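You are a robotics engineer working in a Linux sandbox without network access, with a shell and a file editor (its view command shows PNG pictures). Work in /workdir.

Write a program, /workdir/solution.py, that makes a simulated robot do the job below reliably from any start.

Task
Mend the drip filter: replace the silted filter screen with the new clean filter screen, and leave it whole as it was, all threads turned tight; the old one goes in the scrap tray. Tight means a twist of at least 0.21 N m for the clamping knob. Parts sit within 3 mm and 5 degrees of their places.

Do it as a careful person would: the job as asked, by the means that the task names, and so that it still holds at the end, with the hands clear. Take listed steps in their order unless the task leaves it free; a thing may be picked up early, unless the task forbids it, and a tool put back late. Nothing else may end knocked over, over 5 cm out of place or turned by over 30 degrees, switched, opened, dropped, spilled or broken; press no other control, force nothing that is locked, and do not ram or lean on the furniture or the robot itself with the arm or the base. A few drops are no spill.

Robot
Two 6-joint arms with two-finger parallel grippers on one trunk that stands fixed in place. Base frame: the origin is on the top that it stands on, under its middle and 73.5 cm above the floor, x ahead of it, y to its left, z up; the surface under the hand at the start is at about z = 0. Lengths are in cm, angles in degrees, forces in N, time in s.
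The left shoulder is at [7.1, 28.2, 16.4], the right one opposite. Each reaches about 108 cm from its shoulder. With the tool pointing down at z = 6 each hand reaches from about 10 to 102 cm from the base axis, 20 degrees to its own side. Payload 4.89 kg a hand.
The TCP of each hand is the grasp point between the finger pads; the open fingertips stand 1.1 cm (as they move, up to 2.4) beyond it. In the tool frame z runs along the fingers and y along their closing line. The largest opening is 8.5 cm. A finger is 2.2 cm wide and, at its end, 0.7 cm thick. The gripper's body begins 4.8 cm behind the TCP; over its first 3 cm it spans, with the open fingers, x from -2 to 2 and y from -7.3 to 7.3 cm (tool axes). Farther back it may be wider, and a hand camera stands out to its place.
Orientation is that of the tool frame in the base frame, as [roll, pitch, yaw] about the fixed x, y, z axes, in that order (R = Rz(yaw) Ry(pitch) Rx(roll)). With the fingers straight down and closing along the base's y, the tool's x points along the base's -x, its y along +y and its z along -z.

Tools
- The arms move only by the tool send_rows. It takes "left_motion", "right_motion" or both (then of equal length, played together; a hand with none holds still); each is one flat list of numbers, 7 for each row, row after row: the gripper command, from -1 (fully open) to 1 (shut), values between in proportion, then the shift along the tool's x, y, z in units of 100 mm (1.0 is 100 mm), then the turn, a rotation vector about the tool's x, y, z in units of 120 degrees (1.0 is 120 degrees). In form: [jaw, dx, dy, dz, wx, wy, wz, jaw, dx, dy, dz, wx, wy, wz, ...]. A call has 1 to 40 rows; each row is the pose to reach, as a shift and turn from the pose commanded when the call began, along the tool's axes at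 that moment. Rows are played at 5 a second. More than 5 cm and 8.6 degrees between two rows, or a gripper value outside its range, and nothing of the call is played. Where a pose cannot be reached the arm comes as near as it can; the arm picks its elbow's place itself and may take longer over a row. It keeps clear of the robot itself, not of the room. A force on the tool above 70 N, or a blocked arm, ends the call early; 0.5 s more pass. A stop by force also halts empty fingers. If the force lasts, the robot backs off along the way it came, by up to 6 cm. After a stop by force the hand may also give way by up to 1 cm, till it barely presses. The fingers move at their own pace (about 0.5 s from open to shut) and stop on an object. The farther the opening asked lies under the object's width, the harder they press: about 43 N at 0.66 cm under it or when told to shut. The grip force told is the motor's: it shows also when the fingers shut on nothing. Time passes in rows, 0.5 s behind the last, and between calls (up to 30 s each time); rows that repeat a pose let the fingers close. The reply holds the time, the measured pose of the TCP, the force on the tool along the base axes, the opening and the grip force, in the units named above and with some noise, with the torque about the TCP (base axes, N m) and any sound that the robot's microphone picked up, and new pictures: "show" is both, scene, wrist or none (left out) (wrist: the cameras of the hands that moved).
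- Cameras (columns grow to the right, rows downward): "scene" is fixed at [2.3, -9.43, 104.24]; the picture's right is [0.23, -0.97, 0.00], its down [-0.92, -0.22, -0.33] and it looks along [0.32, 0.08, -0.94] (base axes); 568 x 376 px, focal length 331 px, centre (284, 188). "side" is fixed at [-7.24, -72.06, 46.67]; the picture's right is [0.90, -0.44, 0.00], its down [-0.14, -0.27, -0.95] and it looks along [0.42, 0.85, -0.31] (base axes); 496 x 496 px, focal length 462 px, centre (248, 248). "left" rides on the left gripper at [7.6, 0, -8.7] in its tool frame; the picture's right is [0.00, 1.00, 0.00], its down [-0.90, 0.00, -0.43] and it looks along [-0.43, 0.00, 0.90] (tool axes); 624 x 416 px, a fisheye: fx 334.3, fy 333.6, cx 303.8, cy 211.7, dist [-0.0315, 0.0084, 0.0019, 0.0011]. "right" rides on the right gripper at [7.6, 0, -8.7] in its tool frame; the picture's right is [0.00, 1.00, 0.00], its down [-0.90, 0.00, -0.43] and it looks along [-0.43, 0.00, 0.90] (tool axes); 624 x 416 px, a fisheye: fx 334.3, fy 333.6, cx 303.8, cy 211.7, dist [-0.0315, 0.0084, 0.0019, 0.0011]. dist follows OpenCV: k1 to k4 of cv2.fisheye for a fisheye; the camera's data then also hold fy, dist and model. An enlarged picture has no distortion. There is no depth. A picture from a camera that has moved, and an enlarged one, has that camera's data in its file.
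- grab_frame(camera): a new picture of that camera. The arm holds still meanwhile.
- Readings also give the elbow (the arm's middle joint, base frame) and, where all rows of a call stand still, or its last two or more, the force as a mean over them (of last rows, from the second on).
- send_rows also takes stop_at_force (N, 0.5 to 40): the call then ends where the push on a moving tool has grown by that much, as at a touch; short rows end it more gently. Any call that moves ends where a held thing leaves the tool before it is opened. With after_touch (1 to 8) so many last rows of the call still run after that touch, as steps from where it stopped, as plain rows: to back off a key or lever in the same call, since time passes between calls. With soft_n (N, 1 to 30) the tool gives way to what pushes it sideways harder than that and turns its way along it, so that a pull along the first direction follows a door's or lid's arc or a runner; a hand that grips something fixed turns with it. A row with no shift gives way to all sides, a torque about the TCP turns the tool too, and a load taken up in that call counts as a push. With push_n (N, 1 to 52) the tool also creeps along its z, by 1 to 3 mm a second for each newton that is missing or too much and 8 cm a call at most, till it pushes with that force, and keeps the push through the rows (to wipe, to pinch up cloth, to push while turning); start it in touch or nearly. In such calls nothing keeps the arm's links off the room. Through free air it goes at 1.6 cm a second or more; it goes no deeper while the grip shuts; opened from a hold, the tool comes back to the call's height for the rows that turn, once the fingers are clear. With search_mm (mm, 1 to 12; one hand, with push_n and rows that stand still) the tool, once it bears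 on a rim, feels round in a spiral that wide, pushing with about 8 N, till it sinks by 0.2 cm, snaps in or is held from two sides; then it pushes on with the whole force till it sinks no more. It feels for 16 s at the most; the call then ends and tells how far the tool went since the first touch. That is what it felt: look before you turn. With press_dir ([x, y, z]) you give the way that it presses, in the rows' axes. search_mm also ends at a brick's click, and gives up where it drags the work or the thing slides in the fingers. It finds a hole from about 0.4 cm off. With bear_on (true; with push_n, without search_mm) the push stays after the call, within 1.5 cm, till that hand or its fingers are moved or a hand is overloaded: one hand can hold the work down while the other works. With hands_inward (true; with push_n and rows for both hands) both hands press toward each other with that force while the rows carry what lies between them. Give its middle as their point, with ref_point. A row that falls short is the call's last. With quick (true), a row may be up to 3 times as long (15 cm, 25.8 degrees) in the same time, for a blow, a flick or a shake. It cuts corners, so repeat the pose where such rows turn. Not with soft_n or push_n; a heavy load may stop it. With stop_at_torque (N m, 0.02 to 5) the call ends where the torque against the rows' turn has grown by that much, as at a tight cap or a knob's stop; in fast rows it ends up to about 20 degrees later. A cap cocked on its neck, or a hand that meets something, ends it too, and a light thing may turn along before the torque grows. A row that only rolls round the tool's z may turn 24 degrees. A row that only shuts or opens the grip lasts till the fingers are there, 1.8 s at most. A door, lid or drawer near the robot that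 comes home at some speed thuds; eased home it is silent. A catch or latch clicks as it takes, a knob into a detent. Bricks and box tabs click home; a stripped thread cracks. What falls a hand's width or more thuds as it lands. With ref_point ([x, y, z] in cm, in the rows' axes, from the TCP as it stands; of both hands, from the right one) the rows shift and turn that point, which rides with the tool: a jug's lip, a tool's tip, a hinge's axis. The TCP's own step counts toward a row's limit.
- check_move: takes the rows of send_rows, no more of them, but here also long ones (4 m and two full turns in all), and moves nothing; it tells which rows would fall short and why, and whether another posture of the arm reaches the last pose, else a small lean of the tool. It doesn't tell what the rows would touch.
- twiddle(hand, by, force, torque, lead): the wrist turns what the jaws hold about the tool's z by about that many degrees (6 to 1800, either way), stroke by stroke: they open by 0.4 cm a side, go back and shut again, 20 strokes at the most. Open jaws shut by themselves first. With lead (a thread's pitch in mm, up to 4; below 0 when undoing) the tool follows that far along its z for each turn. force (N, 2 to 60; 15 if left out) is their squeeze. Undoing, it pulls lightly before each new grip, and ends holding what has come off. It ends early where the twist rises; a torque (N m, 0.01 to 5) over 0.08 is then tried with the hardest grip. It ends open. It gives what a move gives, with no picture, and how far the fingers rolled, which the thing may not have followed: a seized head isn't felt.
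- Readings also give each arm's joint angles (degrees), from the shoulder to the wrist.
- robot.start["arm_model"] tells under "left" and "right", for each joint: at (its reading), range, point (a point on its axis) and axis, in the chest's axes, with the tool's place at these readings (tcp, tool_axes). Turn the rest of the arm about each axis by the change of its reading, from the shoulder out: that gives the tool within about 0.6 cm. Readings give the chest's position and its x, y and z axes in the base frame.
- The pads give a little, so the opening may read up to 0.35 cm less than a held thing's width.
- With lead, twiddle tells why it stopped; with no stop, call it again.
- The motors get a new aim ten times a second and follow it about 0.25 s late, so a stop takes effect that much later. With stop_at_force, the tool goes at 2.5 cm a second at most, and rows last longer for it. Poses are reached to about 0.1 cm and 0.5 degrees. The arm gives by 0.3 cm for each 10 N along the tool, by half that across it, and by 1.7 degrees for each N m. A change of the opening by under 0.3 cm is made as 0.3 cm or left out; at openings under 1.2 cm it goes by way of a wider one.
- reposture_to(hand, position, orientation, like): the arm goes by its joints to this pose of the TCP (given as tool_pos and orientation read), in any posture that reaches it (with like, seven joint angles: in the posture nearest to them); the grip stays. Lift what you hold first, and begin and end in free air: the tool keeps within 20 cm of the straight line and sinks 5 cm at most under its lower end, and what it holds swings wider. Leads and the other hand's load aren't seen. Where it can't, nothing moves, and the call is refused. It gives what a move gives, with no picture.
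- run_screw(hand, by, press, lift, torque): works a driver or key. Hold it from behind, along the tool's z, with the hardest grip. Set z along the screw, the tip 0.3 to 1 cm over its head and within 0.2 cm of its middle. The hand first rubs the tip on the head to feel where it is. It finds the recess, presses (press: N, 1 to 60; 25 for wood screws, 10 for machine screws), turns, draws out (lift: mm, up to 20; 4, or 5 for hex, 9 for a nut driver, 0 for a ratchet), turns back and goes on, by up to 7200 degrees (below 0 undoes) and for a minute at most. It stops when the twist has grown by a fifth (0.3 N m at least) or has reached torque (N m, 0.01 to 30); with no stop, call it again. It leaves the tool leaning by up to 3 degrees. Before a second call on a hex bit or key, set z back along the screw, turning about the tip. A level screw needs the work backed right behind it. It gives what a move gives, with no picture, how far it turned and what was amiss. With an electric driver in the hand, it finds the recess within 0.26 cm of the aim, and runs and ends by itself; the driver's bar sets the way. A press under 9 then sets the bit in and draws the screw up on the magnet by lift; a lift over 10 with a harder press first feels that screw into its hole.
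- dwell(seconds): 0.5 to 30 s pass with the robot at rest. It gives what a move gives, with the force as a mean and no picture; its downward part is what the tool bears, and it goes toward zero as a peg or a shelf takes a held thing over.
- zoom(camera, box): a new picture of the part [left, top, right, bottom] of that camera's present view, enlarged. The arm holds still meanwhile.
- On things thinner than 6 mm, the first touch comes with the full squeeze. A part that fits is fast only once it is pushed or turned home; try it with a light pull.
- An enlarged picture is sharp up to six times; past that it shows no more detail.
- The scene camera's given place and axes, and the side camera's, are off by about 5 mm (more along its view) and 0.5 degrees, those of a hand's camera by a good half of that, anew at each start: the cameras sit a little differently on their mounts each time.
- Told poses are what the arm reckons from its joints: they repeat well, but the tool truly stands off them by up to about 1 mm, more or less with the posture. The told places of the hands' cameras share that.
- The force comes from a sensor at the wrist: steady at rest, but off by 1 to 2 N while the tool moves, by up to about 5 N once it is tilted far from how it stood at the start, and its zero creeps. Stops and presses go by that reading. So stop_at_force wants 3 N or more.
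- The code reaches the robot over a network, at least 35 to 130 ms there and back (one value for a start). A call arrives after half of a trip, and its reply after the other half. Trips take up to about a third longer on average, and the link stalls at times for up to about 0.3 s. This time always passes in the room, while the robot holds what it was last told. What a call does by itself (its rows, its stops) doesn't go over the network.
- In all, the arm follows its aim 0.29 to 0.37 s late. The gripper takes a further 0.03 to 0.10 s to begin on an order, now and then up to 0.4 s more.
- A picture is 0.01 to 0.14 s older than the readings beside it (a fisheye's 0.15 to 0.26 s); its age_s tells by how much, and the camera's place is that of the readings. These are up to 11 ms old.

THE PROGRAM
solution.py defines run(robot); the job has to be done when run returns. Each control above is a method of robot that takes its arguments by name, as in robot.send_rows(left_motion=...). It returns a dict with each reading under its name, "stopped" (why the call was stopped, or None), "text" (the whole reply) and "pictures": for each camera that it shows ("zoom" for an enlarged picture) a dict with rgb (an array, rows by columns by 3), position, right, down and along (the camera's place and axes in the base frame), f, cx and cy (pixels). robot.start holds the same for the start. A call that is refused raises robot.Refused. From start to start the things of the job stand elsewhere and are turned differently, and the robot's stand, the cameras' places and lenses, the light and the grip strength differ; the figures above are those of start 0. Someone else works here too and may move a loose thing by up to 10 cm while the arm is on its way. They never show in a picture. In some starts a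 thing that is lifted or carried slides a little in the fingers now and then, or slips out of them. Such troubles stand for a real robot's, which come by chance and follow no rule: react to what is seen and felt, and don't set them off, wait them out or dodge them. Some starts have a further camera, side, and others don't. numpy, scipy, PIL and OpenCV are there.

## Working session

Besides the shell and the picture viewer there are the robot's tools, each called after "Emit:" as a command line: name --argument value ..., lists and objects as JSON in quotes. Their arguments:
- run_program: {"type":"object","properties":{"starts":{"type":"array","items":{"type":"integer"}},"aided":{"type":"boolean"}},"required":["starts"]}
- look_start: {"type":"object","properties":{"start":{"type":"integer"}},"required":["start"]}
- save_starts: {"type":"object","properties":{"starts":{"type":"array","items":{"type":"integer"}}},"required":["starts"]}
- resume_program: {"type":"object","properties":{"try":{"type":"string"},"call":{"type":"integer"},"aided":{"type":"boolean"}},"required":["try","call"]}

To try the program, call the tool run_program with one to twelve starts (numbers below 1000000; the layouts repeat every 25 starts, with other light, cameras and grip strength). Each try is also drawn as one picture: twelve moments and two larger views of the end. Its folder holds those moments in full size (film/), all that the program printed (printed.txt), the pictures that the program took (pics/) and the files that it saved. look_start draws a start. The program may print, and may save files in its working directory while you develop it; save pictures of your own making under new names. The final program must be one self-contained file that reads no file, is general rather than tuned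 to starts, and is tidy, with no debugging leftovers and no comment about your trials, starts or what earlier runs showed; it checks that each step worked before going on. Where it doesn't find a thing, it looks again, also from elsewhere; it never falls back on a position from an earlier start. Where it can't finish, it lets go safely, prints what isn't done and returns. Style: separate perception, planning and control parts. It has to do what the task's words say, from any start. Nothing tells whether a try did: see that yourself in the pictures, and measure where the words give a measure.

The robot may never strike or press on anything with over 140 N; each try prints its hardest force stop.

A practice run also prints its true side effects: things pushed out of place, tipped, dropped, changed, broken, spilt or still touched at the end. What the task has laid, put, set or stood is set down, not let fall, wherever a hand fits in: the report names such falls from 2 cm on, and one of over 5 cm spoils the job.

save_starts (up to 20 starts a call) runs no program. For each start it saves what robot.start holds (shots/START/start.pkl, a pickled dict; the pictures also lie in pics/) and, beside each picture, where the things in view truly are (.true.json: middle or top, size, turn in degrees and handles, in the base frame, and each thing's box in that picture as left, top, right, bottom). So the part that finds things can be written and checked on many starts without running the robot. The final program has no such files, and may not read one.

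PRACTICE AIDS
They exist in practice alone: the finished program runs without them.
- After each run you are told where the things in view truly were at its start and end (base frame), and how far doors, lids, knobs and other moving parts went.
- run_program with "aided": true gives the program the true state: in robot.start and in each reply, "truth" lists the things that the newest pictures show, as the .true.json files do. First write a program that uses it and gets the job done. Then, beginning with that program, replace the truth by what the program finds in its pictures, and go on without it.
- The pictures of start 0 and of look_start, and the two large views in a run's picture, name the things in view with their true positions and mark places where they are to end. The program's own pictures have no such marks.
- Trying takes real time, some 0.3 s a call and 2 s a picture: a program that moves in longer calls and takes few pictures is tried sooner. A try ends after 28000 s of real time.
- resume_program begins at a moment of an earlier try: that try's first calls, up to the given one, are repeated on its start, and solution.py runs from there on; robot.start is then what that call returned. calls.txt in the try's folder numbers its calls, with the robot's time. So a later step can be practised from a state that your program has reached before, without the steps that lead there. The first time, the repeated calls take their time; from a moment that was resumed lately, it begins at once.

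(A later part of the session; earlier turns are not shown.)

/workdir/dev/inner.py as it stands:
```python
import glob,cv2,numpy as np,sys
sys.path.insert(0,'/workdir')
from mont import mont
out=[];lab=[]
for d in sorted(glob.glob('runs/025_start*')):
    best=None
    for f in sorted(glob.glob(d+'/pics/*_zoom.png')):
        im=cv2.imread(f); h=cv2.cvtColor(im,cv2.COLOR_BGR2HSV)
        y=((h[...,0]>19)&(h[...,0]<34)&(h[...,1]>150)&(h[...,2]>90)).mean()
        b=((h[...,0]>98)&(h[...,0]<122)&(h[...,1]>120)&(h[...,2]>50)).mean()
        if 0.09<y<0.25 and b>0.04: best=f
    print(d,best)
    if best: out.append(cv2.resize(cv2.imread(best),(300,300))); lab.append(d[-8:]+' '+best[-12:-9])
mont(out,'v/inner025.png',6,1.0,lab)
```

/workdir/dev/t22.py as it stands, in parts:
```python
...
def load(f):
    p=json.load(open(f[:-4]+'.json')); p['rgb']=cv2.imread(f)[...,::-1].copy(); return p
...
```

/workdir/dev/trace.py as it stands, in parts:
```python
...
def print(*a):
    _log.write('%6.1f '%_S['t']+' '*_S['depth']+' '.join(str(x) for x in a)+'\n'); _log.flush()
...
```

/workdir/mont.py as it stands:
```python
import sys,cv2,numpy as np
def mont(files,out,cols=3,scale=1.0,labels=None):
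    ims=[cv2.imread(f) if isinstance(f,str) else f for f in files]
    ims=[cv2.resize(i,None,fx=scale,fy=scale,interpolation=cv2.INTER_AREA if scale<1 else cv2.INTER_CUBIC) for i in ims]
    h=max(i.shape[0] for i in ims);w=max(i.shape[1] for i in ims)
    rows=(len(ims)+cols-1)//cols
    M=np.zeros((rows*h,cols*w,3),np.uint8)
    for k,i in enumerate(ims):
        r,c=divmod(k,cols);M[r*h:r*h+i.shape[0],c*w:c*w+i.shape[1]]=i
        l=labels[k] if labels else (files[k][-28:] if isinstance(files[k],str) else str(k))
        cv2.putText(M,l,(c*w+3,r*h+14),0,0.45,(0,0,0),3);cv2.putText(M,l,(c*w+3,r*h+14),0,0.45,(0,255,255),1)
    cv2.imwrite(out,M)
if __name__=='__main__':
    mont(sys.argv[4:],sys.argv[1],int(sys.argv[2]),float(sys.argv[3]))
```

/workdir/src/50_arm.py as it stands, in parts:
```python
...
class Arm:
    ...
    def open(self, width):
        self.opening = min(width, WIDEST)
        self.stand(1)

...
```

Emit:
run_program --starts '[712,713,714,715,716,717,718,719,720,721,722,723]'

```text
start 712: the program ran to its end; ended at 601 s after 384 calls; force stops 0; side effects: none; picture: runs/043_start712/film.png
truly, at the start (base frame, cm): filter head middle [33.0, 11.6, 9.4], turned -76.0 degrees; clean filter screen middle [19.0, -6.9, 4.9], turned -29.0 degrees; filter housing middle [33.0, 11.6, 11.6], turned -76.0 degrees; clamping knob middle [33.0, 11.6, 17.5], turned -76.0 degrees; filter scrap top [37.4, -25.5, 1.3], turned -95.0 degrees; drip filter leaflet middle [64.3, -6.8, 13.3], turned -90.0 degrees; filter parts board middle [33.1, 6.0, 0.5], turned -95.0 degrees; scrap tray middle [37.4, -25.5, 2.2], turned -95.0 degrees
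truly, at the end (base frame, cm): filter head middle [33.0, 11.6, 9.4], turned -76.0 degrees; clean filter screen middle [33.0, 11.5, 10.4], turned -30.0 degrees; filter housing middle [33.0, 11.5, 11.5], turned -76.0 degrees; clamping knob middle [33.0, 11.6, 17.5], turned -100.0 degrees; silted filter screen middle [37.3, -25.5, 5.3], turned -76.0 degrees; filter scrap top [37.4, -25.5, 1.3], turned -95.0 degrees
Done: clear the other arm away.
Done: find the things.
Done: calibrate the camera.
Done: take off the clamping knob.
Done: take off the housing.
Done: take off the pressure cone.
Done: put the silted screen in the scrap tray.
Done: fit the clean screen.
Done: fit the pressure cone.
Done: fit the housing.
Done: screw the clamping knob tight.
Done: see that the silted screen is still in the tray.
The filter is mended.

start 713: the program ran to its end; ended at 601 s after 381 calls; force stops 0; side effects: none; picture: runs/043_start713/film.png
truly, at the start (base frame, cm): filter head middle [38.4, 8.5, 9.4], turned -149.0 degrees; clean filter screen middle [21.1, -6.6, 4.9], turned 153.0 degrees; filter housing middle [38.4, 8.5, 11.6], turned -149.0 degrees; clamping knob middle [38.4, 8.5, 17.5], turned -149.0 degrees; filter scrap top [41.9, -27.4, 1.3], turned -91.0 degrees; drip filter leaflet middle [64.6, -9.3, 13.3], turned -89.0 degrees; scrap tray middle [41.9, -27.4, 2.2], turned -91.0 degrees
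truly, at the end (base frame, cm): filter head middle [38.4, 8.5, 9.4], turned -149.0 degrees; clean filter screen middle [38.4, 8.5, 10.4], turned 140.0 degrees; filter housing middle [38.4, 8.6, 11.5], turned -149.0 degrees; clamping knob middle [38.4, 8.5, 17.5], turned -179.0 degrees; silted filter screen middle [41.7, -27.2, 5.3], turned -148.0 degrees; filter scrap top [41.9, -27.4, 1.3], turned -91.0 degrees
Done: clear the other arm away.
Done: find the things.
Done: calibrate the camera.
Done: take off the clamping knob.
Done: take off the housing.
Done: take off the pressure cone.
Done: put the silted screen in the scrap tray.
Done: fit the clean screen.
Done: fit the pressure cone.
Done: fit the housing.
Done: screw the clamping knob tight.
Done: see that the silted screen is still in the tray.
The filter is mended.

start 714: the program ran to its end; ended at 617 s after 369 calls; force stops 0; side effects: none; picture: runs/043_start714/film.png
truly, at the start (base frame, cm): filter head middle [32.7, 17.8, 9.4], turned -128.0 degrees; clean filter screen middle [29.6, -10.5, 4.9], turned -13.0 degrees; filter housing middle [32.7, 17.8, 11.6], turned -128.0 degrees; clamping knob middle [32.7, 17.8, 17.5], turned -128.0 degrees; filter scrap top [18.9, -5.7, 1.3], turned -9.0 degrees; drip filter leaflet middle [61.5, 3.0, 13.3], turned -91.0 degrees; filter parts board middle [31.6, 14.4, 0.5], turned -90.0 degrees
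truly, at the end (base frame, cm): filter head middle [32.6, 17.8, 9.4], turned -128.0 degrees; clean filter screen middle [32.7, 17.8, 10.4], turned -13.0 degrees; filter housing middle [32.7, 17.8, 11.5], turned -128.0 degrees; clamping knob middle [32.6, 17.8, 17.5], turned -160.0 degrees; silted filter screen middle [18.9, -5.9, 5.3], turned -128.0 degrees; filter parts board middle [31.6, 14.4, 0.5], turned -90.0 degrees; drip filter leaflet middle [61.5, 3.0, 13.3], turned -91.0 degrees
Done: clear the other arm away.
Done: find the things.
Done: calibrate the camera.
Done: take off the clamping knob.
Done: take off the housing.
Done: take off the pressure cone.
Done: put the silted screen in the scrap tray.
Done: fit the clean screen.
Done: fit the pressure cone.
Done: fit the housing.
Done: screw the clamping knob tight.
Done: see that the silted screen is still in the tray.
The filter is mended.

start 715: the program ran to its end; ended at 642 s after 409 calls; force stops 0; side effects: none; picture: runs/043_start715/film.png
truly, at the start (base frame, cm): filter head middle [30.9, 22.2, 9.4], turned -97.0 degrees; clean filter screen middle [25.2, -8.7, 4.9], turned -47.0 degrees; filter housing middle [30.9, 22.2, 11.6], turned -97.0 degrees; clamping knob middle [30.9, 22.2, 17.5], turned -97.0 degrees; filter scrap top [37.5, -6.2, 1.3], turned 97.0 degrees; drip filter leaflet middle [63.7, -4.9, 13.3], turned -89.0 degrees
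truly, at the end (base frame, cm): filter head middle [30.9, 22.3, 9.4], turned -97.0 degrees; clean filter screen middle [30.9, 22.3, 10.4], turned -45.0 degrees; filter housing middle [30.9, 22.3, 11.5], turned -97.0 degrees; clamping knob middle [30.9, 22.3, 17.5], turned -118.0 degrees; silted filter screen middle [37.5, -6.3, 5.3], turned -96.0 degrees; filter scrap top [37.5, -6.2, 1.3], turned 97.0 degrees; filter parts board middle [34.0, 14.1, 0.5], turned -89.0 degrees
Done: clear the other arm away.
Done: find the things.
Done: calibrate the camera.
Done: take off the clamping knob.
Done: take off the housing.
Done: take off the pressure cone.
Done: put the silted screen in the scrap tray.
Done: fit the clean screen.
While trying to fit the pressure cone: the pressure cone is no longer where it was.
Done: fit the pressure cone.
Done: fit the housing.
Done: screw the clamping knob tight.
Done: see that the silted screen is still in the tray.
The filter is mended.

start 716: the program ran to its end; ended at 657 s after 380 calls; force stops 0; side effects: none; picture: runs/043_start716/film.png
truly, at the start (base frame, cm): filter head middle [38.1, 7.8, 9.4], turned -103.0 degrees; clean filter screen middle [22.3, -0.9, 4.9], turned 12.0 degrees; filter housing middle [38.1, 7.8, 11.6], turned -103.0 degrees; clamping knob middle [38.1, 7.8, 17.5], turned -103.0 degrees; filter scrap top [33.1, -19.6, 1.3], turned 34.0 degrees; drip filter leaflet middle [64.3, -6.8, 13.3], turned -90.0 degrees; scrap tray middle [33.1, -19.6, 2.2], turned 34.0 degrees
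truly, at the end (base frame, cm): filter head middle [38.1, 7.9, 9.4], turned -103.0 degrees; clean filter screen middle [38.1, 7.9, 10.4], turned 11.0 degrees; filter housing middle [38.2, 7.9, 11.5], turned -103.0 degrees; clamping knob middle [38.1, 7.9, 17.5], turned 177.0 degrees; silted filter screen middle [33.1, -19.7, 5.3], turned -103.0 degrees; filter scrap top [33.1, -19.6, 1.3], turned 34.0 degrees; filter parts board middle [36.2, 8.1, 0.5], turned -91.0 degrees
Done: clear the other arm away.
Done: find the things.
Done: calibrate the camera.
Done: take off the clamping knob.
Done: take off the housing.
Done: take off the pressure cone.
Done: put the silted screen in the scrap tray.
Done: fit the clean screen.
Done: fit the pressure cone.
Done: fit the housing.
Done: screw the clamping knob tight.
Done: see that the silted screen is still in the tray.
The filter is mended.

start 717: the program ran to its end; ended at 660 s after 415 calls; force stops 0; side effects: none; picture: runs/043_start717/film.png
truly, at the start (base frame, cm): filter head middle [24.8, 21.8, 9.4], turned -108.0 degrees; clean filter screen middle [15.2, -2.2, 4.9], turned 124.0 degrees; filter housing middle [24.8, 21.8, 11.6], turned -108.0 degrees; clamping knob middle [24.8, 21.8, 17.5], turned -108.0 degrees; filter scrap top [36.8, -18.5, 1.3], turned -91.0 degrees; drip filter leaflet middle [59.3, -11.8, 13.3], turned -90.0 degrees; basil seed tin lid middle [61.0, 54.2, 1.8], turned 95.0 degrees; basil seed tin middle [61.0, 54.2, 1.0], turned 95.0 degrees
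truly, at the end (base frame, cm): filter head middle [24.8, 21.8, 9.4], turned -107.0 degrees; clean filter screen middle [24.7, 21.8, 10.4], turned 125.0 degrees; filter housing middle [24.8, 21.8, 11.5], turned -112.0 degrees; clamping knob middle [24.8, 21.8, 17.5], turned -128.0 degrees; silted filter screen middle [36.6, -18.6, 5.3], turned -107.0 degrees; filter scrap top [36.8, -18.5, 1.3], turned -91.0 degrees; filter parts board middle [30.3, 12.6, 0.5], turned -91.0 degrees
Done: clear the other arm away.
Done: find the things.
Done: calibrate the camera.
Done: take off the clamping knob.
Done: take off the housing.
Done: take off the pressure cone.
Done: put the silted screen in the scrap tray.
Done: fit the clean screen.
Done: fit the pressure cone.
While trying to fit the housing: the housing is no longer where it was.
Done: fit the housing.
Done: screw the clamping knob tight.
Done: see that the silted screen is still in the tray.
The filter is mended.

start 718: the program ran to its end; ended at 686 s after 405 calls; force stops 0; side effects: none; picture: runs/043_start718/film.png
truly, at the start (base frame, cm): filter head middle [36.8, 5.6, 9.4], turned -99.0 degrees; clean filter screen middle [24.1, -18.3, 4.9], turned 93.0 degrees; filter housing middle [36.8, 5.6, 11.6], turned -99.0 degrees; clamping knob middle [36.8, 5.6, 17.5], turned -99.0 degrees; filter scrap top [40.8, -24.5, 1.3], turned -92.0 degrees; drip filter leaflet middle [64.3, -6.8, 13.3], turned -90.0 degrees; scrap tray middle [40.8, -24.5, 2.2], turned -92.0 degrees; filter parts board middle [34.9, 6.8, 0.5], turned -92.0 degrees
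truly, at the end (base frame, cm): filter head middle [36.8, 5.6, 9.4], turned -99.0 degrees; clean filter screen middle [36.8, 5.6, 10.4], turned 92.0 degrees; filter housing middle [36.7, 5.6, 11.5], turned -99.0 degrees; clamping knob middle [36.8, 5.6, 17.5], turned -56.0 degrees; silted filter screen middle [40.8, -24.5, 5.3], turned -98.0 degrees; filter scrap top [40.8, -24.5, 1.3], turned -92.0 degrees; filter parts board middle [34.9, 6.8, 0.5], turned -92.0 degrees
Done: clear the other arm away.
Done: find the things.
Done: calibrate the camera.
Done: take off the clamping knob.
Done: take off the housing.
Done: take off the pressure cone.
Done: put the silted screen in the scrap tray.
Done: fit the clean screen.
Done: fit the pressure cone.
While trying to fit the housing: the housing is no longer where it was.
Done: fit the housing.
Done: screw the clamping knob tight.
Done: see that the silted screen is still in the tray.
The filter is mended.

start 719: the program ran to its end; ended at 615 s after 378 calls; force stops 0; side effects: none; picture: runs/043_start719/film.png
truly, at the start (base frame, cm): filter head middle [35.5, 12.0, 9.4], turned -149.0 degrees; clean filter screen middle [19.0, -12.9, 4.9], turned 65.0 degrees; filter housing middle [35.5, 12.0, 11.6], turned -149.0 degrees; clamping knob middle [35.5, 12.0, 17.5], turned -149.0 degrees; filter scrap top [39.1, -18.2, 1.3], turned -91.0 degrees; drip filter leaflet middle [63.9, -7.2, 13.3], turned -89.0 degrees; scrap tray middle [39.1, -18.2, 2.2], turned -91.0 degrees; basil seed tin lid middle [66.0, 59.2, 1.8], turned 95.0 degrees; basil seed tin middle [66.0, 59.2, 1.0], turned 95.0 degrees
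truly, at the end (base frame, cm): filter head middle [35.5, 12.0, 9.4], turned -149.0 degrees; clean filter screen middle [35.6, 12.0, 10.4], turned 65.0 degrees; filter housing middle [35.6, 12.0, 11.5], turned -149.0 degrees; clamping knob middle [35.5, 12.0, 17.5], turned -175.0 degrees; silted filter screen middle [39.1, -18.3, 5.3], turned -148.0 degrees; filter scrap top [39.1, -18.2, 1.3], turned -91.0 degrees; filter parts board middle [32.9, 13.0, 0.5], turned -91.0 degrees
Done: clear the other arm away.
Done: find the things.
Done: calibrate the camera.
Done: take off the clamping knob.
Done: take off the housing.
Done: take off the pressure cone.
Done: put the silted screen in the scrap tray.
Done: fit the clean screen.
Done: fit the pressure cone.
Done: fit the housing.
Done: screw the clamping knob tight.
Done: see that the silted screen is still in the tray.
The filter is mended.

start 720: the program ran to its end; ended at 609 s after 366 calls; force stops 0; side effects: none; picture: runs/043_start720/film.png
truly, at the start (base frame, cm): filter head middle [34.3, 19.5, 9.4], turned -101.0 degrees; clean filter screen middle [33.0, 0.5, 4.9], turned 178.0 degrees; filter housing middle [34.3, 19.5, 11.6], turned -101.0 degrees; clamping knob middle [34.3, 19.5, 17.5], turned -101.0 degrees; filter scrap top [41.5, -12.5, 1.3], turned -88.0 degrees; basil seed tin lid middle [66.0, 59.2, 1.8], turned 95.0 degrees; basil seed tin middle [66.0, 59.2, 1.0], turned 95.0 degrees; drip filter leaflet middle [63.8, -9.0, 13.3], turned -92.0 degrees; scrap tray middle [41.5, -12.5, 2.2], turned -88.0 degrees
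truly, at the end (base frame, cm): filter head middle [34.3, 19.5, 9.4], turned -101.0 degrees; clean filter screen middle [34.3, 19.5, 10.4], turned 179.0 degrees; filter housing middle [34.3, 19.5, 11.5], turned -107.0 degrees; clamping knob middle [34.3, 19.5, 17.5], turned -120.0 degrees; silted filter screen middle [41.4, -12.5, 5.3], turned -99.0 degrees; filter scrap top [41.5, -12.5, 1.3], turned -88.0 degrees; filter parts board middle [33.1, 18.2, 0.5], turned -88.0 degrees
Done: clear the other arm away.
Done: find the things.
Done: calibrate the camera.
Done: take off the clamping knob.
Done: take off the housing.
Done: take off the pressure cone.
Done: put the silted screen in the scrap tray.
Done: fit the clean screen.
Done: fit the pressure cone.
Done: fit the housing.
Done: screw the clamping knob tight.
Done: see that the silted screen is still in the tray.
The filter is mended.

start 721: the program ran to its end; ended at 634 s after 370 calls; force stops 0; side effects: none; picture: runs/043_start721/film.png
truly, at the start (base frame, cm): filter head middle [34.6, 20.0, 9.4], turned -53.0 degrees; clean filter screen middle [19.1, 3.5, 4.9], turned 115.0 degrees; filter housing middle [34.6, 20.0, 11.6], turned -53.0 degrees; clamping knob middle [34.6, 20.0, 17.5], turned -53.0 degrees; filter scrap top [40.1, -19.5, 1.3], turned -92.0 degrees; filter parts board middle [34.1, 11.7, 0.5], turned -92.0 degrees; drip filter leaflet middle [64.3, -6.8, 13.3], turned -90.0 degrees; scrap tray middle [40.1, -19.5, 2.2], turned -92.0 degrees; basil seed tin lid middle [66.0, 59.2, 1.8], turned 95.0 degrees
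truly, at the end (base frame, cm): filter head middle [34.7, 20.2, 9.4], turned -52.0 degrees; clean filter screen middle [34.7, 20.2, 10.4], turned 122.0 degrees; filter housing middle [34.7, 20.2, 11.5], turned -47.0 degrees; clamping knob middle [34.7, 20.2, 17.5], turned -82.0 degrees; silted filter screen middle [40.0, -19.6, 5.3], turned -45.0 degrees; filter scrap top [40.1, -19.5, 1.3], turned -92.0 degrees; filter parts board middle [34.1, 11.7, 0.5], turned -92.0 degrees
Done: clear the other arm away.
Done: find the things.
Done: calibrate the camera.
Done: take off the clamping knob.
Done: take off the housing.
Done: take off the pressure cone.
Done: put the silted screen in the scrap tray.
Done: fit the clean screen.
Done: fit the pressure cone.
Done: fit the housing.
Done: screw the clamping knob tight.
Done: see that the silted screen is still in the tray.
The filter is mended.

start 722: the program ran to its end; ended at 588 s after 368 calls; force stops 0; side effects: none; picture: runs/043_start722/film.png
truly, at the start (base frame, cm): filter head middle [38.0, 3.9, 9.4], turned -90.0 degrees; clean filter screen middle [27.4, 5.6, 4.9], turned 15.0 degrees; filter housing middle [38.0, 3.9, 11.6], turned -90.0 degrees; clamping knob middle [38.0, 3.9, 17.5], turned -90.0 degrees; filter scrap top [41.6, -16.5, 1.3], turned -89.0 degrees; scrap tray middle [41.6, -16.5, 2.2], turned -89.0 degrees; drip filter leaflet middle [63.9, -1.2, 13.3], turned -91.0 degrees
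truly, at the end (base frame, cm): filter head middle [38.0, 4.0, 9.4], turned -90.0 degrees; clean filter screen middle [38.1, 4.0, 10.4], turned 15.0 degrees; filter housing middle [38.0, 4.0, 11.5], turned -90.0 degrees; clamping knob middle [38.0, 4.0, 17.5], turned -110.0 degrees; silted filter screen middle [41.6, -16.6, 5.3], turned -90.0 degrees; filter scrap top [41.6, -16.5, 1.3], turned -89.0 degrees; filter parts board middle [34.2, 14.4, 0.5], turned -89.0 degrees
Done: clear the other arm away.
Done: find the things.
Done: calibrate the camera.
Done: take off the clamping knob.
Done: take off the housing.
Done: take off the pressure cone.
Done: put the silted screen in the scrap tray.
Done: fit the clean screen.
Done: fit the pressure cone.
Done: fit the housing.
Done: screw the clamping knob tight.
Done: see that the silted screen is still in the tray.
The filter is mended.

start 723: the program ran to its end; ended at 643 s after 373 calls; force stops 0; side effects: none; picture: runs/043_start723/film.png
truly, at the start (base frame, cm): filter head middle [36.9, 21.0, 9.4], turned -43.0 degrees; clean filter screen middle [28.1, 3.4, 4.9], turned -58.0 degrees; filter housing middle [36.9, 21.0, 11.6], turned -43.0 degrees; clamping knob middle [36.9, 21.0, 17.5], turned -43.0 degrees; filter scrap top [41.9, -16.1, 1.3], turned -89.0 degrees; drip filter leaflet middle [64.3, -6.8, 13.3], turned -90.0 degrees; scrap tray middle [41.9, -16.1, 2.2], turned -89.0 degrees
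truly, at the end (base frame, cm): filter head middle [36.9, 21.0, 9.4], turned -43.0 degrees; clean filter screen middle [36.8, 21.1, 10.4], turned -58.0 degrees; filter housing middle [36.8, 21.0, 11.5], turned -44.0 degrees; clamping knob middle [36.9, 21.0, 17.5], turned -120.0 degrees; silted filter screen middle [41.8, -16.1, 5.3], turned -44.0 degrees; filter scrap top [41.9, -16.1, 1.3], turned -89.0 degrees; filter parts board middle [34.3, 14.8, 0.5], turned -89.0 degrees
Done: clear the other arm away.
Done: find the things.
Done: calibrate the camera.
Done: take off the clamping knob.
Done: take off the housing.
Done: take off the pressure cone.
Done: put the silted screen in the scrap tray.
Done: fit the clean screen.
Done: fit the pressure cone.
Done: fit the housing.
Done: screw the clamping knob tight.
Done: see that the silted screen is still in the tray.
The filter is mended.
```

```bash
cd /workdir && f=$(ls shots/400/*scene*.true.json shots/400/pics/*scene*.true.json 2>/dev/null | head -1); echo $f; python3 -c "
import json,sys
d=json.load(open('$f'))
d=d if isinstance(d,list) else d.get('things',d)
for t in d:
    if any(k in t['name'] for k in ('housing','knob','screen','head')): print(t)
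"; python3 mont.py v/out43.png 4 0.6 runs/043_start*/film/11_*.png; sed -e 's/025_start/043_start/; s/inner025/inner043/; s/0.09<y<0.25/0.08<y<0.17/; s/b>0.04/b>0.02/' dev/inner.py > dev/inner43.py && python3 dev/inner43.py
```

```text
shots/400/pics/000_scene.true.json
{'name': 'filter head', 'centre': [39.1, 14.5, 9.4], 'size': [22.8, 11.0, 17.0], 'yaw': -86.0, 'tilt': 0, 'foot_top_z': [0.9, 17.9], 'box': [209, 165, 276, 203]}
{'name': 'clean filter screen', 'centre': [19.8, -7.5, 4.9], 'size': [3.3, 3.3, 8.0], 'yaw': 162.0, 'tilt': 0, 'foot_top_z': [0.9, 8.9], 'box': [291, 240, 304, 256]}
{'name': 'filter housing', 'centre': [39.1, 14.5, 11.6], 'size': [5.5, 5.5, 10.3], 'yaw': -86.0, 'tilt': 0, 'foot_top_z': [6.4, 16.7], 'box': [229, 160, 250, 187]}
{'name': 'clamping knob', 'centre': [39.1, 14.5, 17.5], 'size': [3.2, 3.2, 1.6], 'yaw': -86.0, 'tilt': 0, 'foot_top_z': [16.7, 18.3], 'box': [231, 160, 243, 172]}
runs/043_start712 runs/043_start712/pics/287_zoom.png
runs/043_start713 runs/043_start713/pics/282_zoom.png
runs/043_start714 runs/043_start714/pics/296_zoom.png
runs/043_start715 runs/043_start715/pics/315_zoom.png
runs/043_start716 runs/043_start716/pics/292_zoom.png
runs/043_start717 runs/043_start717/pics/339_zoom.png
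runs/043_start718 runs/043_start718/pics/282_zoom.png
runs/043_start719 runs/043_start719/pics/306_zoom.png
runs/043_start720 runs/043_start720/pics/278_zoom.png
runs/043_start721 runs/043_start721/pics/299_zoom.png
runs/043_start722 runs/043_start722/pics/274_zoom.png
runs/043_start723 runs/043_start723/pics/301_zoom.png
```

View /workdir/v/out43.png

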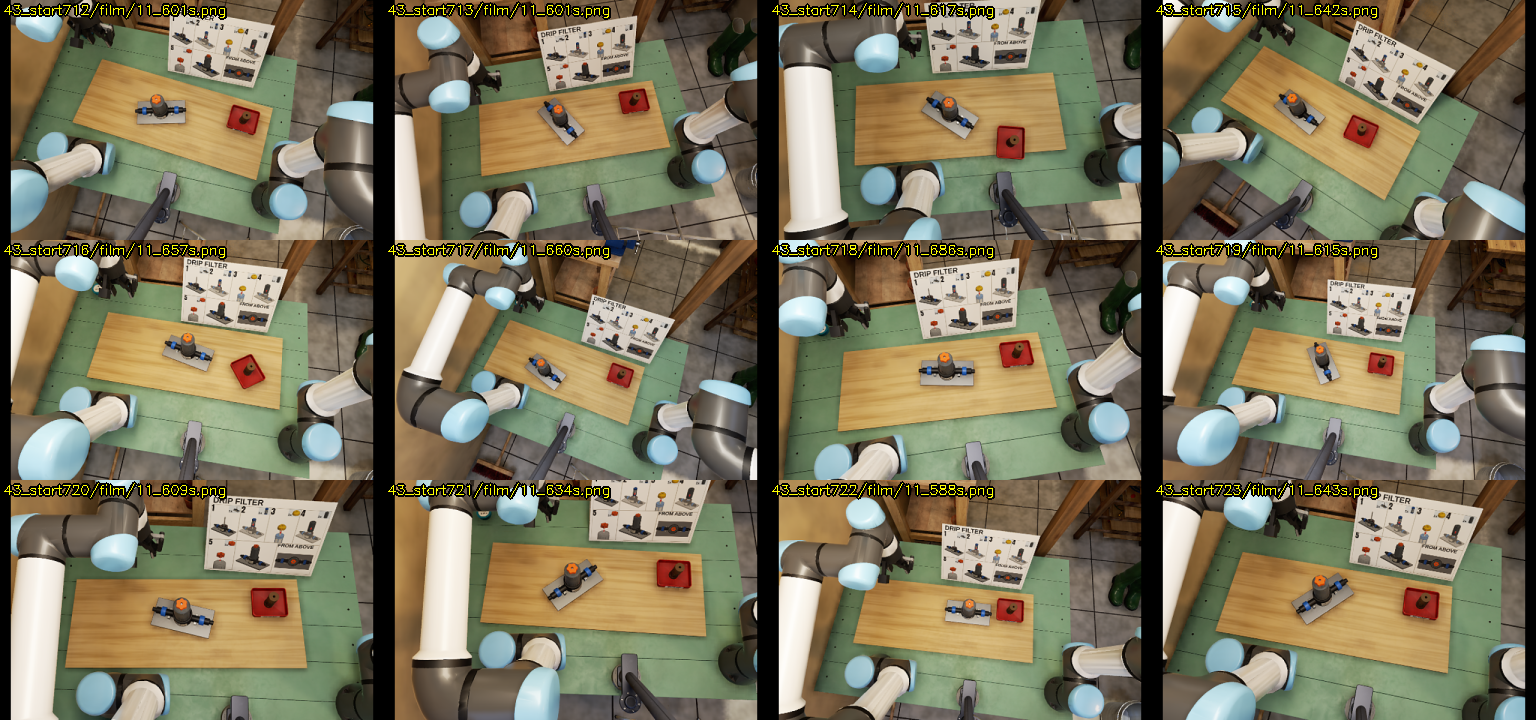

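View /workdir/v/inner043.png

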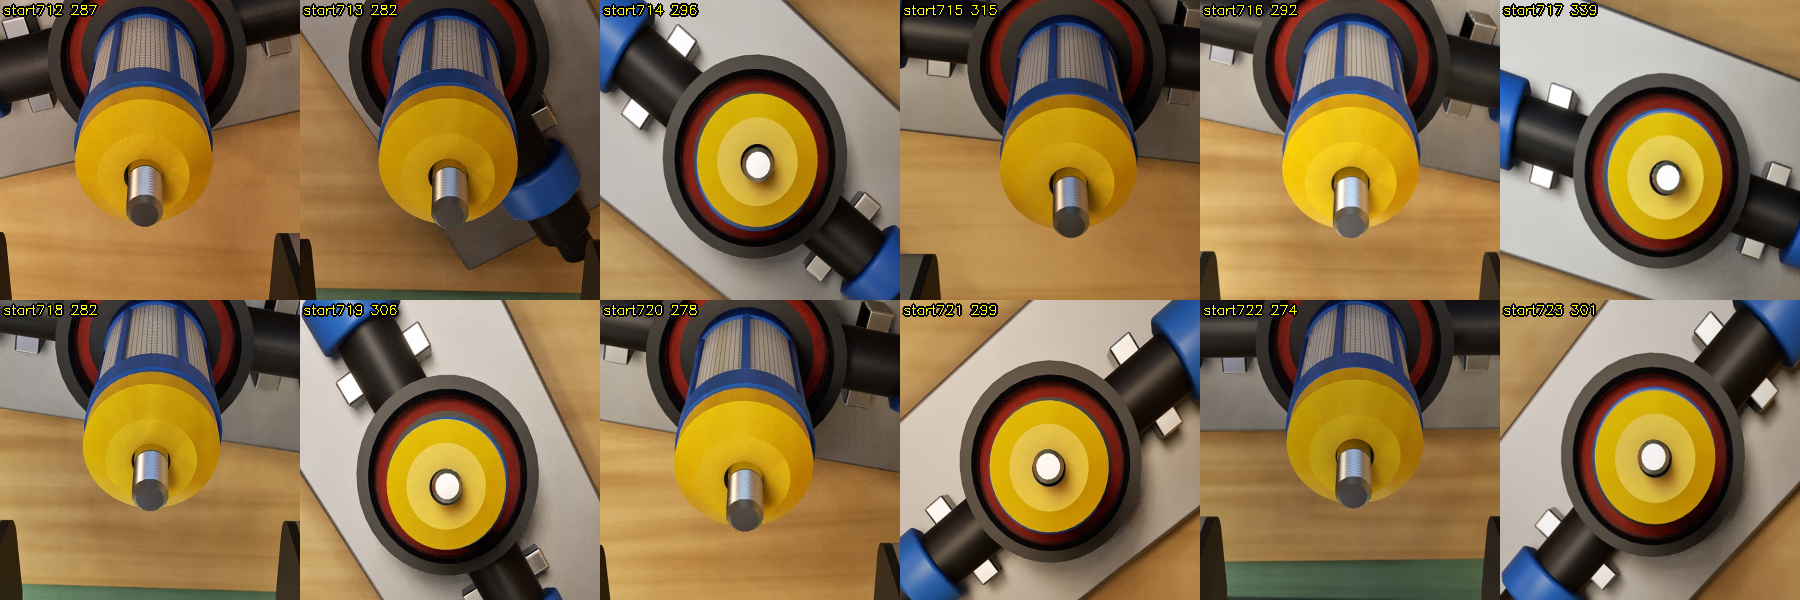

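Emit:
run_program --starts '[824,825,826,827,828,829,830,831,832,833,834,835]'

```text
start 824: the program ran to its end; ended at 717 s after 448 calls; force stops 0; side effects: none; picture: runs/044_start824/film.png
truly, at the start (base frame, cm): filter head middle [30.9, 7.0, 9.4], turned -94.0 degrees; clean filter screen middle [20.0, -5.6, 4.9], turned 64.0 degrees; filter housing middle [30.9, 7.0, 11.6], turned -94.0 degrees; clamping knob middle [30.9, 7.0, 17.5], turned -94.0 degrees; filter scrap top [42.6, -20.2, 1.3], turned -89.0 degrees; drip filter leaflet middle [64.3, -6.8, 13.3], turned -90.0 degrees; filter parts board middle [35.2, 10.7, 0.5], turned -89.0 degrees; scrap tray middle [42.6, -20.2, 2.2], turned -89.0 degrees
truly, at the end (base frame, cm): filter head middle [30.9, 7.0, 9.4], turned -94.0 degrees; clean filter screen middle [30.9, 7.1, 10.4], turned 58.0 degrees; filter housing middle [30.9, 7.0, 11.5], turned -90.0 degrees; clamping knob middle [30.9, 7.0, 17.5], turned -97.0 degrees; silted filter screen middle [42.6, -20.2, 5.3], turned -89.0 degrees; filter scrap top [42.6, -20.2, 1.3], turned -89.0 degrees; filter parts board middle [35.2, 10.7, 0.5], turned -89.0 degrees
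Done: clear the other arm away.
Done: find the things.
Done: calibrate the camera.
Done: take off the clamping knob.
Done: take off the housing.
Done: take off the pressure cone.
Done: put the silted screen in the scrap tray.
Done: fit the clean screen.
Done: fit the pressure cone.
While trying to fit the housing: the part slipped out of the fingers.
While trying to fit the housing: the housing is no longer where it was.
Done: fit the housing.
Done: screw the clamping knob tight.
Done: see that the silted screen is still in the tray.
The filter is mended.

start 825: the program ran to its end; ended at 629 s after 367 calls; force stops 0; side effects: none; picture: runs/044_start825/film.png
truly, at the start (base frame, cm): filter head middle [39.1, 14.5, 9.4], turned -86.0 degrees; clean filter screen middle [19.8, -7.5, 4.9], turned 162.0 degrees; filter housing middle [39.1, 14.5, 11.6], turned -86.0 degrees; clamping knob middle [39.1, 14.5, 17.5], turned -86.0 degrees; filter scrap top [33.1, -8.4, 1.3], turned 10.0 degrees; drip filter leaflet middle [64.4, -6.6, 13.3], turned -90.0 degrees; basil seed tin lid middle [66.0, 59.2, 1.8], turned 95.0 degrees; basil seed tin middle [66.0, 59.2, 1.0], turned 95.0 degrees; scrap tray middle [33.1, -8.4, 2.2], turned 10.0 degrees
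truly, at the end (base frame, cm): filter head middle [39.0, 14.5, 9.4], turned -86.0 degrees; clean filter screen middle [39.1, 14.5, 10.4], turned 162.0 degrees; filter housing middle [39.1, 14.6, 11.5], turned -86.0 degrees; clamping knob middle [39.0, 14.5, 17.5], turned -113.0 degrees; silted filter screen middle [33.0, -8.6, 5.3], turned -87.0 degrees; filter scrap top [33.1, -8.4, 1.3], turned 10.0 degrees; filter parts board middle [35.1, 11.8, 0.5], turned -88.0 degrees
Done: clear the other arm away.
Done: find the things.
Done: calibrate the camera.
Done: take off the clamping knob.
Done: take off the housing.
Done: take off the pressure cone.
Done: put the silted screen in the scrap tray.
Done: fit the clean screen.
Done: fit the pressure cone.
Done: fit the housing.
Done: screw the clamping knob tight.
Done: see that the silted screen is still in the tray.
The filter is mended.

start 826: the program ran to its end; ended at 574 s after 359 calls; force stops 0; side effects: none; picture: runs/044_start826/film.png
truly, at the start (base frame, cm): filter head middle [36.9, 17.5, 9.4], turned -116.0 degrees; clean filter screen middle [22.7, -3.9, 4.9], turned -148.0 degrees; filter housing middle [36.9, 17.5, 11.6], turned -116.0 degrees; clamping knob middle [36.9, 17.5, 17.5], turned -116.0 degrees; filter scrap top [43.0, -19.9, 1.3], turned -86.0 degrees; drip filter leaflet middle [64.3, -6.8, 13.3], turned -90.0 degrees; scrap tray middle [43.0, -19.9, 2.2], turned -86.0 degrees; basil seed tin lid middle [66.0, 59.2, 1.8], turned 95.0 degrees; basil seed tin middle [66.0, 59.2, 1.0], turned 95.0 degrees; filter parts board middle [33.9, 10.6, 0.5], turned -86.0 degrees
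truly, at the end (base frame, cm): filter head middle [36.8, 17.5, 9.4], turned -116.0 degrees; clean filter screen middle [36.9, 17.4, 10.4], turned -147.0 degrees; filter housing middle [36.9, 17.5, 11.5], turned -113.0 degrees; clamping knob middle [36.8, 17.5, 17.5], turned -126.0 degrees; silted filter screen middle [42.8, -19.9, 5.3], turned -121.0 degrees; filter scrap top [43.0, -19.9, 1.3], turned -86.0 degrees; filter parts board middle [33.9, 10.6, 0.5], turned -86.0 degrees
Done: clear the other arm away.
Done: find the things.
Done: calibrate the camera.
Done: take off the clamping knob.
Done: take off the housing.
Done: take off the pressure cone.
Done: put the silted screen in the scrap tray.
Done: fit the clean screen.
Done: fit the pressure cone.
Done: fit the housing.
Done: screw the clamping knob tight.
Done: see that the silted screen is still in the tray.
The filter is mended.

start 827: the program ran to its end; ended at 678 s after 397 calls; force stops 0; side effects: none; picture: runs/044_start827/film.png
truly, at the start (base frame, cm): filter head middle [28.3, 11.9, 9.4], turned -57.0 degrees; clean filter screen middle [28.7, -15.2, 4.9], turned -167.0 degrees; filter housing middle [28.3, 11.9, 11.6], turned -57.0 degrees; clamping knob middle [28.3, 11.9, 17.5], turned -57.0 degrees; filter scrap top [40.1, -21.2, 1.3], turned -90.0 degrees; drip filter leaflet middle [63.0, -1.8, 13.3], turned -92.0 degrees; scrap tray middle [40.1, -21.2, 2.2], turned -90.0 degrees
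truly, at the end (base frame, cm): filter head middle [28.3, 11.9, 9.4], turned -57.0 degrees; clean filter screen middle [28.4, 11.9, 10.4], turned -168.0 degrees; filter housing middle [28.4, 12.0, 11.5], turned -58.0 degrees; clamping knob middle [28.3, 11.9, 17.5], turned -90.0 degrees; silted filter screen middle [39.9, -21.4, 5.3], turned -56.0 degrees; filter scrap top [40.1, -21.2, 1.3], turned -90.0 degrees; filter parts board middle [32.8, 9.7, 0.5], turned -90.0 degrees
Done: clear the other arm away.
Done: find the things.
Done: calibrate the camera.
Done: take off the clamping knob.
Done: take off the housing.
Done: take off the pressure cone.
Done: put the silted screen in the scrap tray.
Done: fit the clean screen.
While trying to fit the pressure cone: the pressure cone is no longer where it was.
Done: fit the pressure cone.
Done: fit the housing.
Done: screw the clamping knob tight.
Done: see that the silted screen is still in the tray.
The filter is mended.

start 828: the program ran to its end; ended at 620 s after 375 calls; force stops 0; side effects: none; picture: runs/044_start828/film.png
truly, at the start (base frame, cm): filter head middle [26.5, 12.3, 9.4], turned -94.0 degrees; clean filter screen middle [20.8, -11.0, 4.9], turned -18.0 degrees; filter housing middle [26.5, 12.3, 11.6], turned -94.0 degrees; clamping knob middle [26.5, 12.3, 17.5], turned -94.0 degrees; filter scrap top [39.6, -21.2, 1.3], turned -91.0 degrees; drip filter leaflet middle [64.5, -9.1, 13.3], turned -89.0 degrees; scrap tray middle [39.6, -21.2, 2.2], turned -91.0 degrees; basil seed tin lid middle [66.0, 59.2, 1.8], turned 95.0 degrees; basil seed tin middle [66.0, 59.2, 1.0], turned 95.0 degrees; filter parts board middle [33.3, 9.9, 0.5], turned -91.0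 degrees
truly, at the end (base frame, cm): filter head middle [26.5, 12.3, 9.4], turned -94.0 degrees; clean filter screen middle [26.5, 12.3, 10.4], turned -18.0 degrees; filter housing middle [26.6, 12.3, 11.5], turned -93.0 degrees; clamping knob middle [26.5, 12.3, 17.5], turned -126.0 degrees; silted filter screen middle [39.5, -21.4, 5.3], turned -93.0 degrees; filter scrap top [39.6, -21.2, 1.3], turned -91.0 degrees; filter parts board middle [33.3, 9.9, 0.5], turned -91.0 degrees
Done: clear the other arm away.
Done: find the things.
Done: calibrate the camera.
Done: take off the clamping knob.
Done: take off the housing.
Done: take off the pressure cone.
Done: put the silted screen in the scrap tray.
Done: fit the clean screen.
Done: fit the pressure cone.
Done: fit the housing.
Done: screw the clamping knob tight.
Done: see that the silted screen is still in the tray.
The filter is mended.

start 829: the program ran to its end; ended at 615 s after 376 calls; force stops 0; side effects: none; picture: runs/044_start829/film.png
truly, at the start (base frame, cm): filter head middle [36.3, 17.2, 9.4], turned -104.0 degrees; clean filter screen middle [30.0, -2.9, 4.9], turned 134.0 degrees; filter housing middle [36.3, 17.2, 11.6], turned -104.0 degrees; clamping knob middle [36.3, 17.2, 17.5], turned -104.0 degrees; filter scrap top [18.9, -3.0, 1.3], turned 2.0 degrees; drip filter leaflet middle [63.1, -7.3, 13.3], turned -90.0 degrees; basil seed tin lid middle [66.0, 59.2, 1.8], turned 95.0 degrees; filter parts board middle [32.7, 13.8, 0.5], turned -89.0 degrees
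truly, at the end (base frame, cm): filter head middle [36.3, 17.2, 9.4], turned -104.0 degrees; clean filter screen middle [36.3, 17.2, 10.4], turned 135.0 degrees; filter housing middle [36.3, 17.2, 11.5], turned -104.0 degrees; clamping knob middle [36.3, 17.2, 17.5], turned -129.0 degrees; silted filter screen middle [18.9, -3.1, 5.3], turned -104.0 degrees; filter scrap top [18.9, -3.0, 1.3], turned 2.0 degrees; filter parts board middle [32.7, 13.8, 0.5], turned -89.0 degrees
Done: clear the other arm away.
Done: find the things.
Done: calibrate the camera.
Done: take off the clamping knob.
Done: take off the housing.
Done: take off the pressure cone.
Done: put the silted screen in the scrap tray.
Done: fit the clean screen.
Done: fit the pressure cone.
Done: fit the housing.
Done: screw the clamping knob tight.
Done: see that the silted screen is still in the tray.
The filter is mended.

start 830: the program ran to its end; ended at 610 s after 390 calls; force stops 0; side effects: none; picture: runs/044_start830/film.png
truly, at the start (base frame, cm): filter head middle [34.2, 12.0, 9.4], turned -64.0 degrees; clean filter screen middle [18.9, -15.8, 4.9], turned -33.0 degrees; filter housing middle [34.2, 12.0, 11.6], turned -64.0 degrees; clamping knob middle [34.2, 12.0, 17.5], turned -64.0 degrees; filter scrap top [42.2, -22.3, 1.3], turned -89.0 degrees; drip filter leaflet middle [64.9, -7.7, 13.3], turned -90.0 degrees; scrap tray middle [42.2, -22.3, 2.2], turned -89.0 degrees; filter parts board middle [34.6, 8.5, 0.5], turned -89.0 degrees
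truly, at the end (base frame, cm): filter head middle [34.2, 12.1, 9.4], turned -64.0 degrees; clean filter screen middle [34.2, 12.0, 10.4], turned -34.0 degrees; filter housing middle [34.2, 12.0, 11.5], turned -65.0 degrees; clamping knob middle [34.2, 12.1, 17.5], turned -88.0 degrees; silted filter screen middle [42.0, -22.3, 5.3], turned -64.0 degrees; filter scrap top [42.2, -22.3, 1.3], turned -89.0 degrees; filter parts board middle [34.6, 8.5, 0.5], turned -89.0 degrees
Done: clear the other arm away.
Done: find the things.
Done: calibrate the camera.
Done: take off the clamping knob.
Done: take off the housing.
Done: take off the pressure cone.
Done: put the silted screen in the scrap tray.
Done: fit the clean screen.
Done: fit the pressure cone.
Done: fit the housing.
Done: screw the clamping knob tight.
Done: see that the silted screen is still in the tray.
The filter is mended.

start 831: the program ran to its end; ended at 1132 s after 660 calls; force stops 2, the hardest at 70 N; side effects: none; picture: runs/044_start831/film.png
truly, at the start (base frame, cm): filter head middle [25.3, 19.3, 9.4], turned -96.0 degrees; clean filter screen middle [20.2, -9.0, 4.9], turned -140.0 degrees; filter housing middle [25.3, 19.3, 11.6], turned -96.0 degrees; clamping knob middle [25.3, 19.3, 17.5], turned -96.0 degrees; filter scrap top [32.3, -5.1, 1.3], turned 74.0 degrees; drip filter leaflet middle [63.7, -10.0, 13.3], turned -91.0 degrees; basil seed tin lid middle [66.0, 59.2, 1.8], turned 95.0 degrees; basil seed tin middle [66.0, 59.2, 1.0], turned 95.0 degrees; scrap tray middle [32.3, -5.1, 2.2], turned 74.0 degrees
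truly, at the end (base frame, cm): filter head middle [39.3, -19.2, 10.4], turned -101.0 degrees; clean filter screen middle [39.6, -19.3, 11.3], turned -144.0 degrees; filter housing middle [39.9, -19.4, 12.4], turned -101.0 degrees; clamping knob middle [41.6, -19.7, 18.1], turned -134.0 degrees; silted filter screen middle [26.1, -25.6, 2.9], turned -91.0 degrees; filter scrap top [26.1, -27.6, 1.0], turned 84.0 degrees; filter parts board middle [32.7, 18.0, 0.5], turned -91.0 degrees
Done: clear the other arm away.
Done: find the things.
Done: calibrate the camera.
Done: take off the clamping knob.
Done: take off the housing.
Done: take off the pressure cone.
Done: put the silted screen in the scrap tray.
Done: fit the clean screen.
Done: fit the pressure cone.
Done: fit the housing.
While trying to screw the clamping knob tight: the fingers did not shut on the clamping knob.
While trying to screw the clamping knob tight: the part slipped out of the fingers.
While trying to screw the clamping knob tight: the filter was not found.
While trying to screw the clamping knob tight: the hand cannot get to [40.2 13.5  7.2] that way: stopped in row 5 (left hand): the force on the tool passed its limit at 70 N (the readings are from after the stop); the commanded pose is now the measured one.
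While trying to screw the clamping knob tight: the filter was not found.
While trying to screw the clamping knob tight: the filter was not found.
While trying to screw the clamping knob tight: the hand cannot get to [43.1 25.5  7.4] that way: stopped in row 4 (left hand): the force on the tool passed its limit at 70 N (the readings are from after the stop); the commanded pose is now the measured one.
While trying to screw the clamping knob tight: the filter was not found.
While trying to screw the clamping knob tight: the part slipped out of the fingers.
While trying to screw the clamping knob tight: there is no room for the hand.
Not done: screw the clamping knob tight; see that the silted screen is still in the tray

start 832: the program ran to its end; ended at 652 s after 380 calls; force stops 0; side effects: none; picture: runs/044_start832/film.png
truly, at the start (base frame, cm): filter head middle [31.8, 8.4, 9.4], turned -124.0 degrees; clean filter screen middle [18.9, -13.4, 4.9], turned -45.0 degrees; filter housing middle [31.8, 8.4, 11.6], turned -124.0 degrees; clamping knob middle [31.8, 8.4, 17.5], turned -124.0 degrees; filter scrap top [35.2, -15.1, 1.3], turned -99.0 degrees; drip filter leaflet middle [62.8, -6.5, 13.3], turned -90.0 degrees; scrap tray middle [35.2, -15.1, 2.2], turned -99.0 degrees
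truly, at the end (base frame, cm): filter head middle [31.8, 8.4, 9.4], turned -124.0 degrees; clean filter screen middle [31.8, 8.3, 10.4], turned -45.0 degrees; filter housing middle [31.8, 8.4, 11.5], turned -124.0 degrees; clamping knob middle [31.8, 8.4, 17.5], turned -147.0 degrees; silted filter screen middle [35.0, -15.2, 5.3], turned -128.0 degrees; filter scrap top [35.2, -15.1, 1.3], turned -99.0 degrees
Done: clear the other arm away.
Done: find the things.
Done: calibrate the camera.
Done: take off the clamping knob.
Done: take off the housing.
Done: take off the pressure cone.
Done: put the silted screen in the scrap tray.
Done: fit the clean screen.
Done: fit the pressure cone.
Done: fit the housing.
Done: screw the clamping knob tight.
Done: see that the silted screen is still in the tray.
The filter is mended.

start 833: the program ran to its end; ended at 618 s after 365 calls; force stops 0; side effects: none; picture: runs/044_start833/film.png
truly, at the start (base frame, cm): filter head middle [33.7, 13.0, 9.4], turned -106.0 degrees; clean filter screen middle [19.7, -8.0, 4.9], turned 177.0 degrees; filter housing middle [33.7, 13.0, 11.6], turned -106.0 degrees; clamping knob middle [33.7, 13.0, 17.5], turned -106.0 degrees; filter scrap top [39.4, -22.8, 1.3], turned -91.0 degrees; drip filter leaflet middle [64.1, -6.5, 13.3], turned -92.0 degrees; scrap tray middle [39.4, -22.8, 2.2], turned -91.0 degrees
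truly, at the end (base frame, cm): filter head middle [33.6, 13.0, 9.4], turned -106.0 degrees; clean filter screen middle [33.7, 13.0, 10.4], turned 179.0 degrees; filter housing middle [33.7, 12.9, 11.5], turned -109.0 degrees; clamping knob middle [33.6, 13.0, 17.5], turned -131.0 degrees; silted filter screen middle [39.3, -22.9, 5.3], turned -87.0 degrees; filter scrap top [39.4, -22.8, 1.3], turned -91.0 degrees; filter parts board middle [33.0, 8.4, 0.5], turned -91.0 degrees
Done: clear the other arm away.
Done: find the things.
Done: calibrate the camera.
Done: take off the clamping knob.
Done: take off the housing.
Done: take off the pressure cone.
Done: put the silted screen in the scrap tray.
Done: fit the clean screen.
Done: fit the pressure cone.
Done: fit the housing.
Done: screw the clamping knob tight.
Done: see that the silted screen is still in the tray.
The filter is mended.

start 834: the program ran to its end; ended at 607 s after 373 calls; force stops 0; side effects: none; picture: runs/044_start834/film.png
truly, at the start (base frame, cm): filter head middle [35.6, 2.1, 9.4], turned -140.0 degrees; clean filter screen middle [21.1, -16.3, 4.9], turned 127.0 degrees; filter housing middle [35.6, 2.1, 11.6], turned -140.0 degrees; clamping knob middle [35.6, 2.1, 17.5], turned -140.0 degrees; filter scrap top [36.4, -18.1, 1.3], turned -159.0 degrees; drip filter leaflet middle [64.3, -11.8, 13.3], turned -90.0 degrees; filter parts board middle [34.4, 5.5, 0.5], turned -88.0 degrees
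truly, at the end (base frame, cm): filter head middle [35.6, 2.1, 9.4], turned -140.0 degrees; clean filter screen middle [35.7, 2.1, 10.4], turned 128.0 degrees; filter housing middle [35.7, 2.2, 11.5], turned -139.0 degrees; clamping knob middle [35.6, 2.1, 17.5], turned -160.0 degrees; silted filter screen middle [36.2, -18.2, 5.3], turned -139.0 degrees; filter scrap top [36.4, -18.1, 1.3], turned -159.0 degrees
Done: clear the other arm away.
Done: find the things.
Done: calibrate the camera.
Done: take off the clamping knob.
Done: take off the housing.
Done: take off the pressure cone.
Done: put the silted screen in the scrap tray.
Done: fit the clean screen.
Done: fit the pressure cone.
Done: fit the housing.
Done: screw the clamping knob tight.
Done: see that the silted screen is still in the tray.
The filter is mended.

start 835: the program ran to its end; ended at 680 s after 405 calls; force stops 0; side effects: none; picture: runs/044_start835/film.png
truly, at the start (base frame, cm): filter head middle [34.8, 6.7, 9.4], turned -63.0 degrees; clean filter screen middle [18.9, -9.1, 4.9], turned -1.0 degrees; filter housing middle [34.8, 6.7, 11.6], turned -63.0 degrees; clamping knob middle [34.8, 6.7, 17.5], turned -63.0 degrees; filter scrap top [36.8, -25.8, 1.3], turned -91.0 degrees; drip filter leaflet middle [60.0, -16.7, 13.3], turned -92.0 degrees; scrap tray middle [36.8, -25.8, 2.2], turned -91.0 degrees; filter parts board middle [30.2, 5.3, 0.5], turned -91.0 degrees
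truly, at the end (base frame, cm): filter head middle [34.8, 6.8, 9.4], turned -62.0 degrees; clean filter screen middle [34.9, 6.7, 10.4], turned 0.0 degrees; filter housing middle [34.8, 6.8, 11.5], turned -63.0 degrees; clamping knob middle [34.8, 6.8, 17.5], turned -94.0 degrees; silted filter screen middle [36.7, -25.8, 5.3], turned -63.0 degrees; filter scrap top [36.8, -25.8, 1.3], turned -91.0 degrees
Done: clear the other arm away.
Done: find the things.
Done: calibrate the camera.
Done: take off the clamping knob.
Done: take off the housing.
Done: take off the pressure cone.
Done: put the silted screen in the scrap tray.
Done: fit the clean screen.
Done: fit the pressure cone.
Done: fit the housing.
While trying to screw the clamping knob tight: the clamping knob is no longer where it was.
Done: screw the clamping knob tight.
Done: see that the silted screen is still in the tray.
The filter is mended.
```

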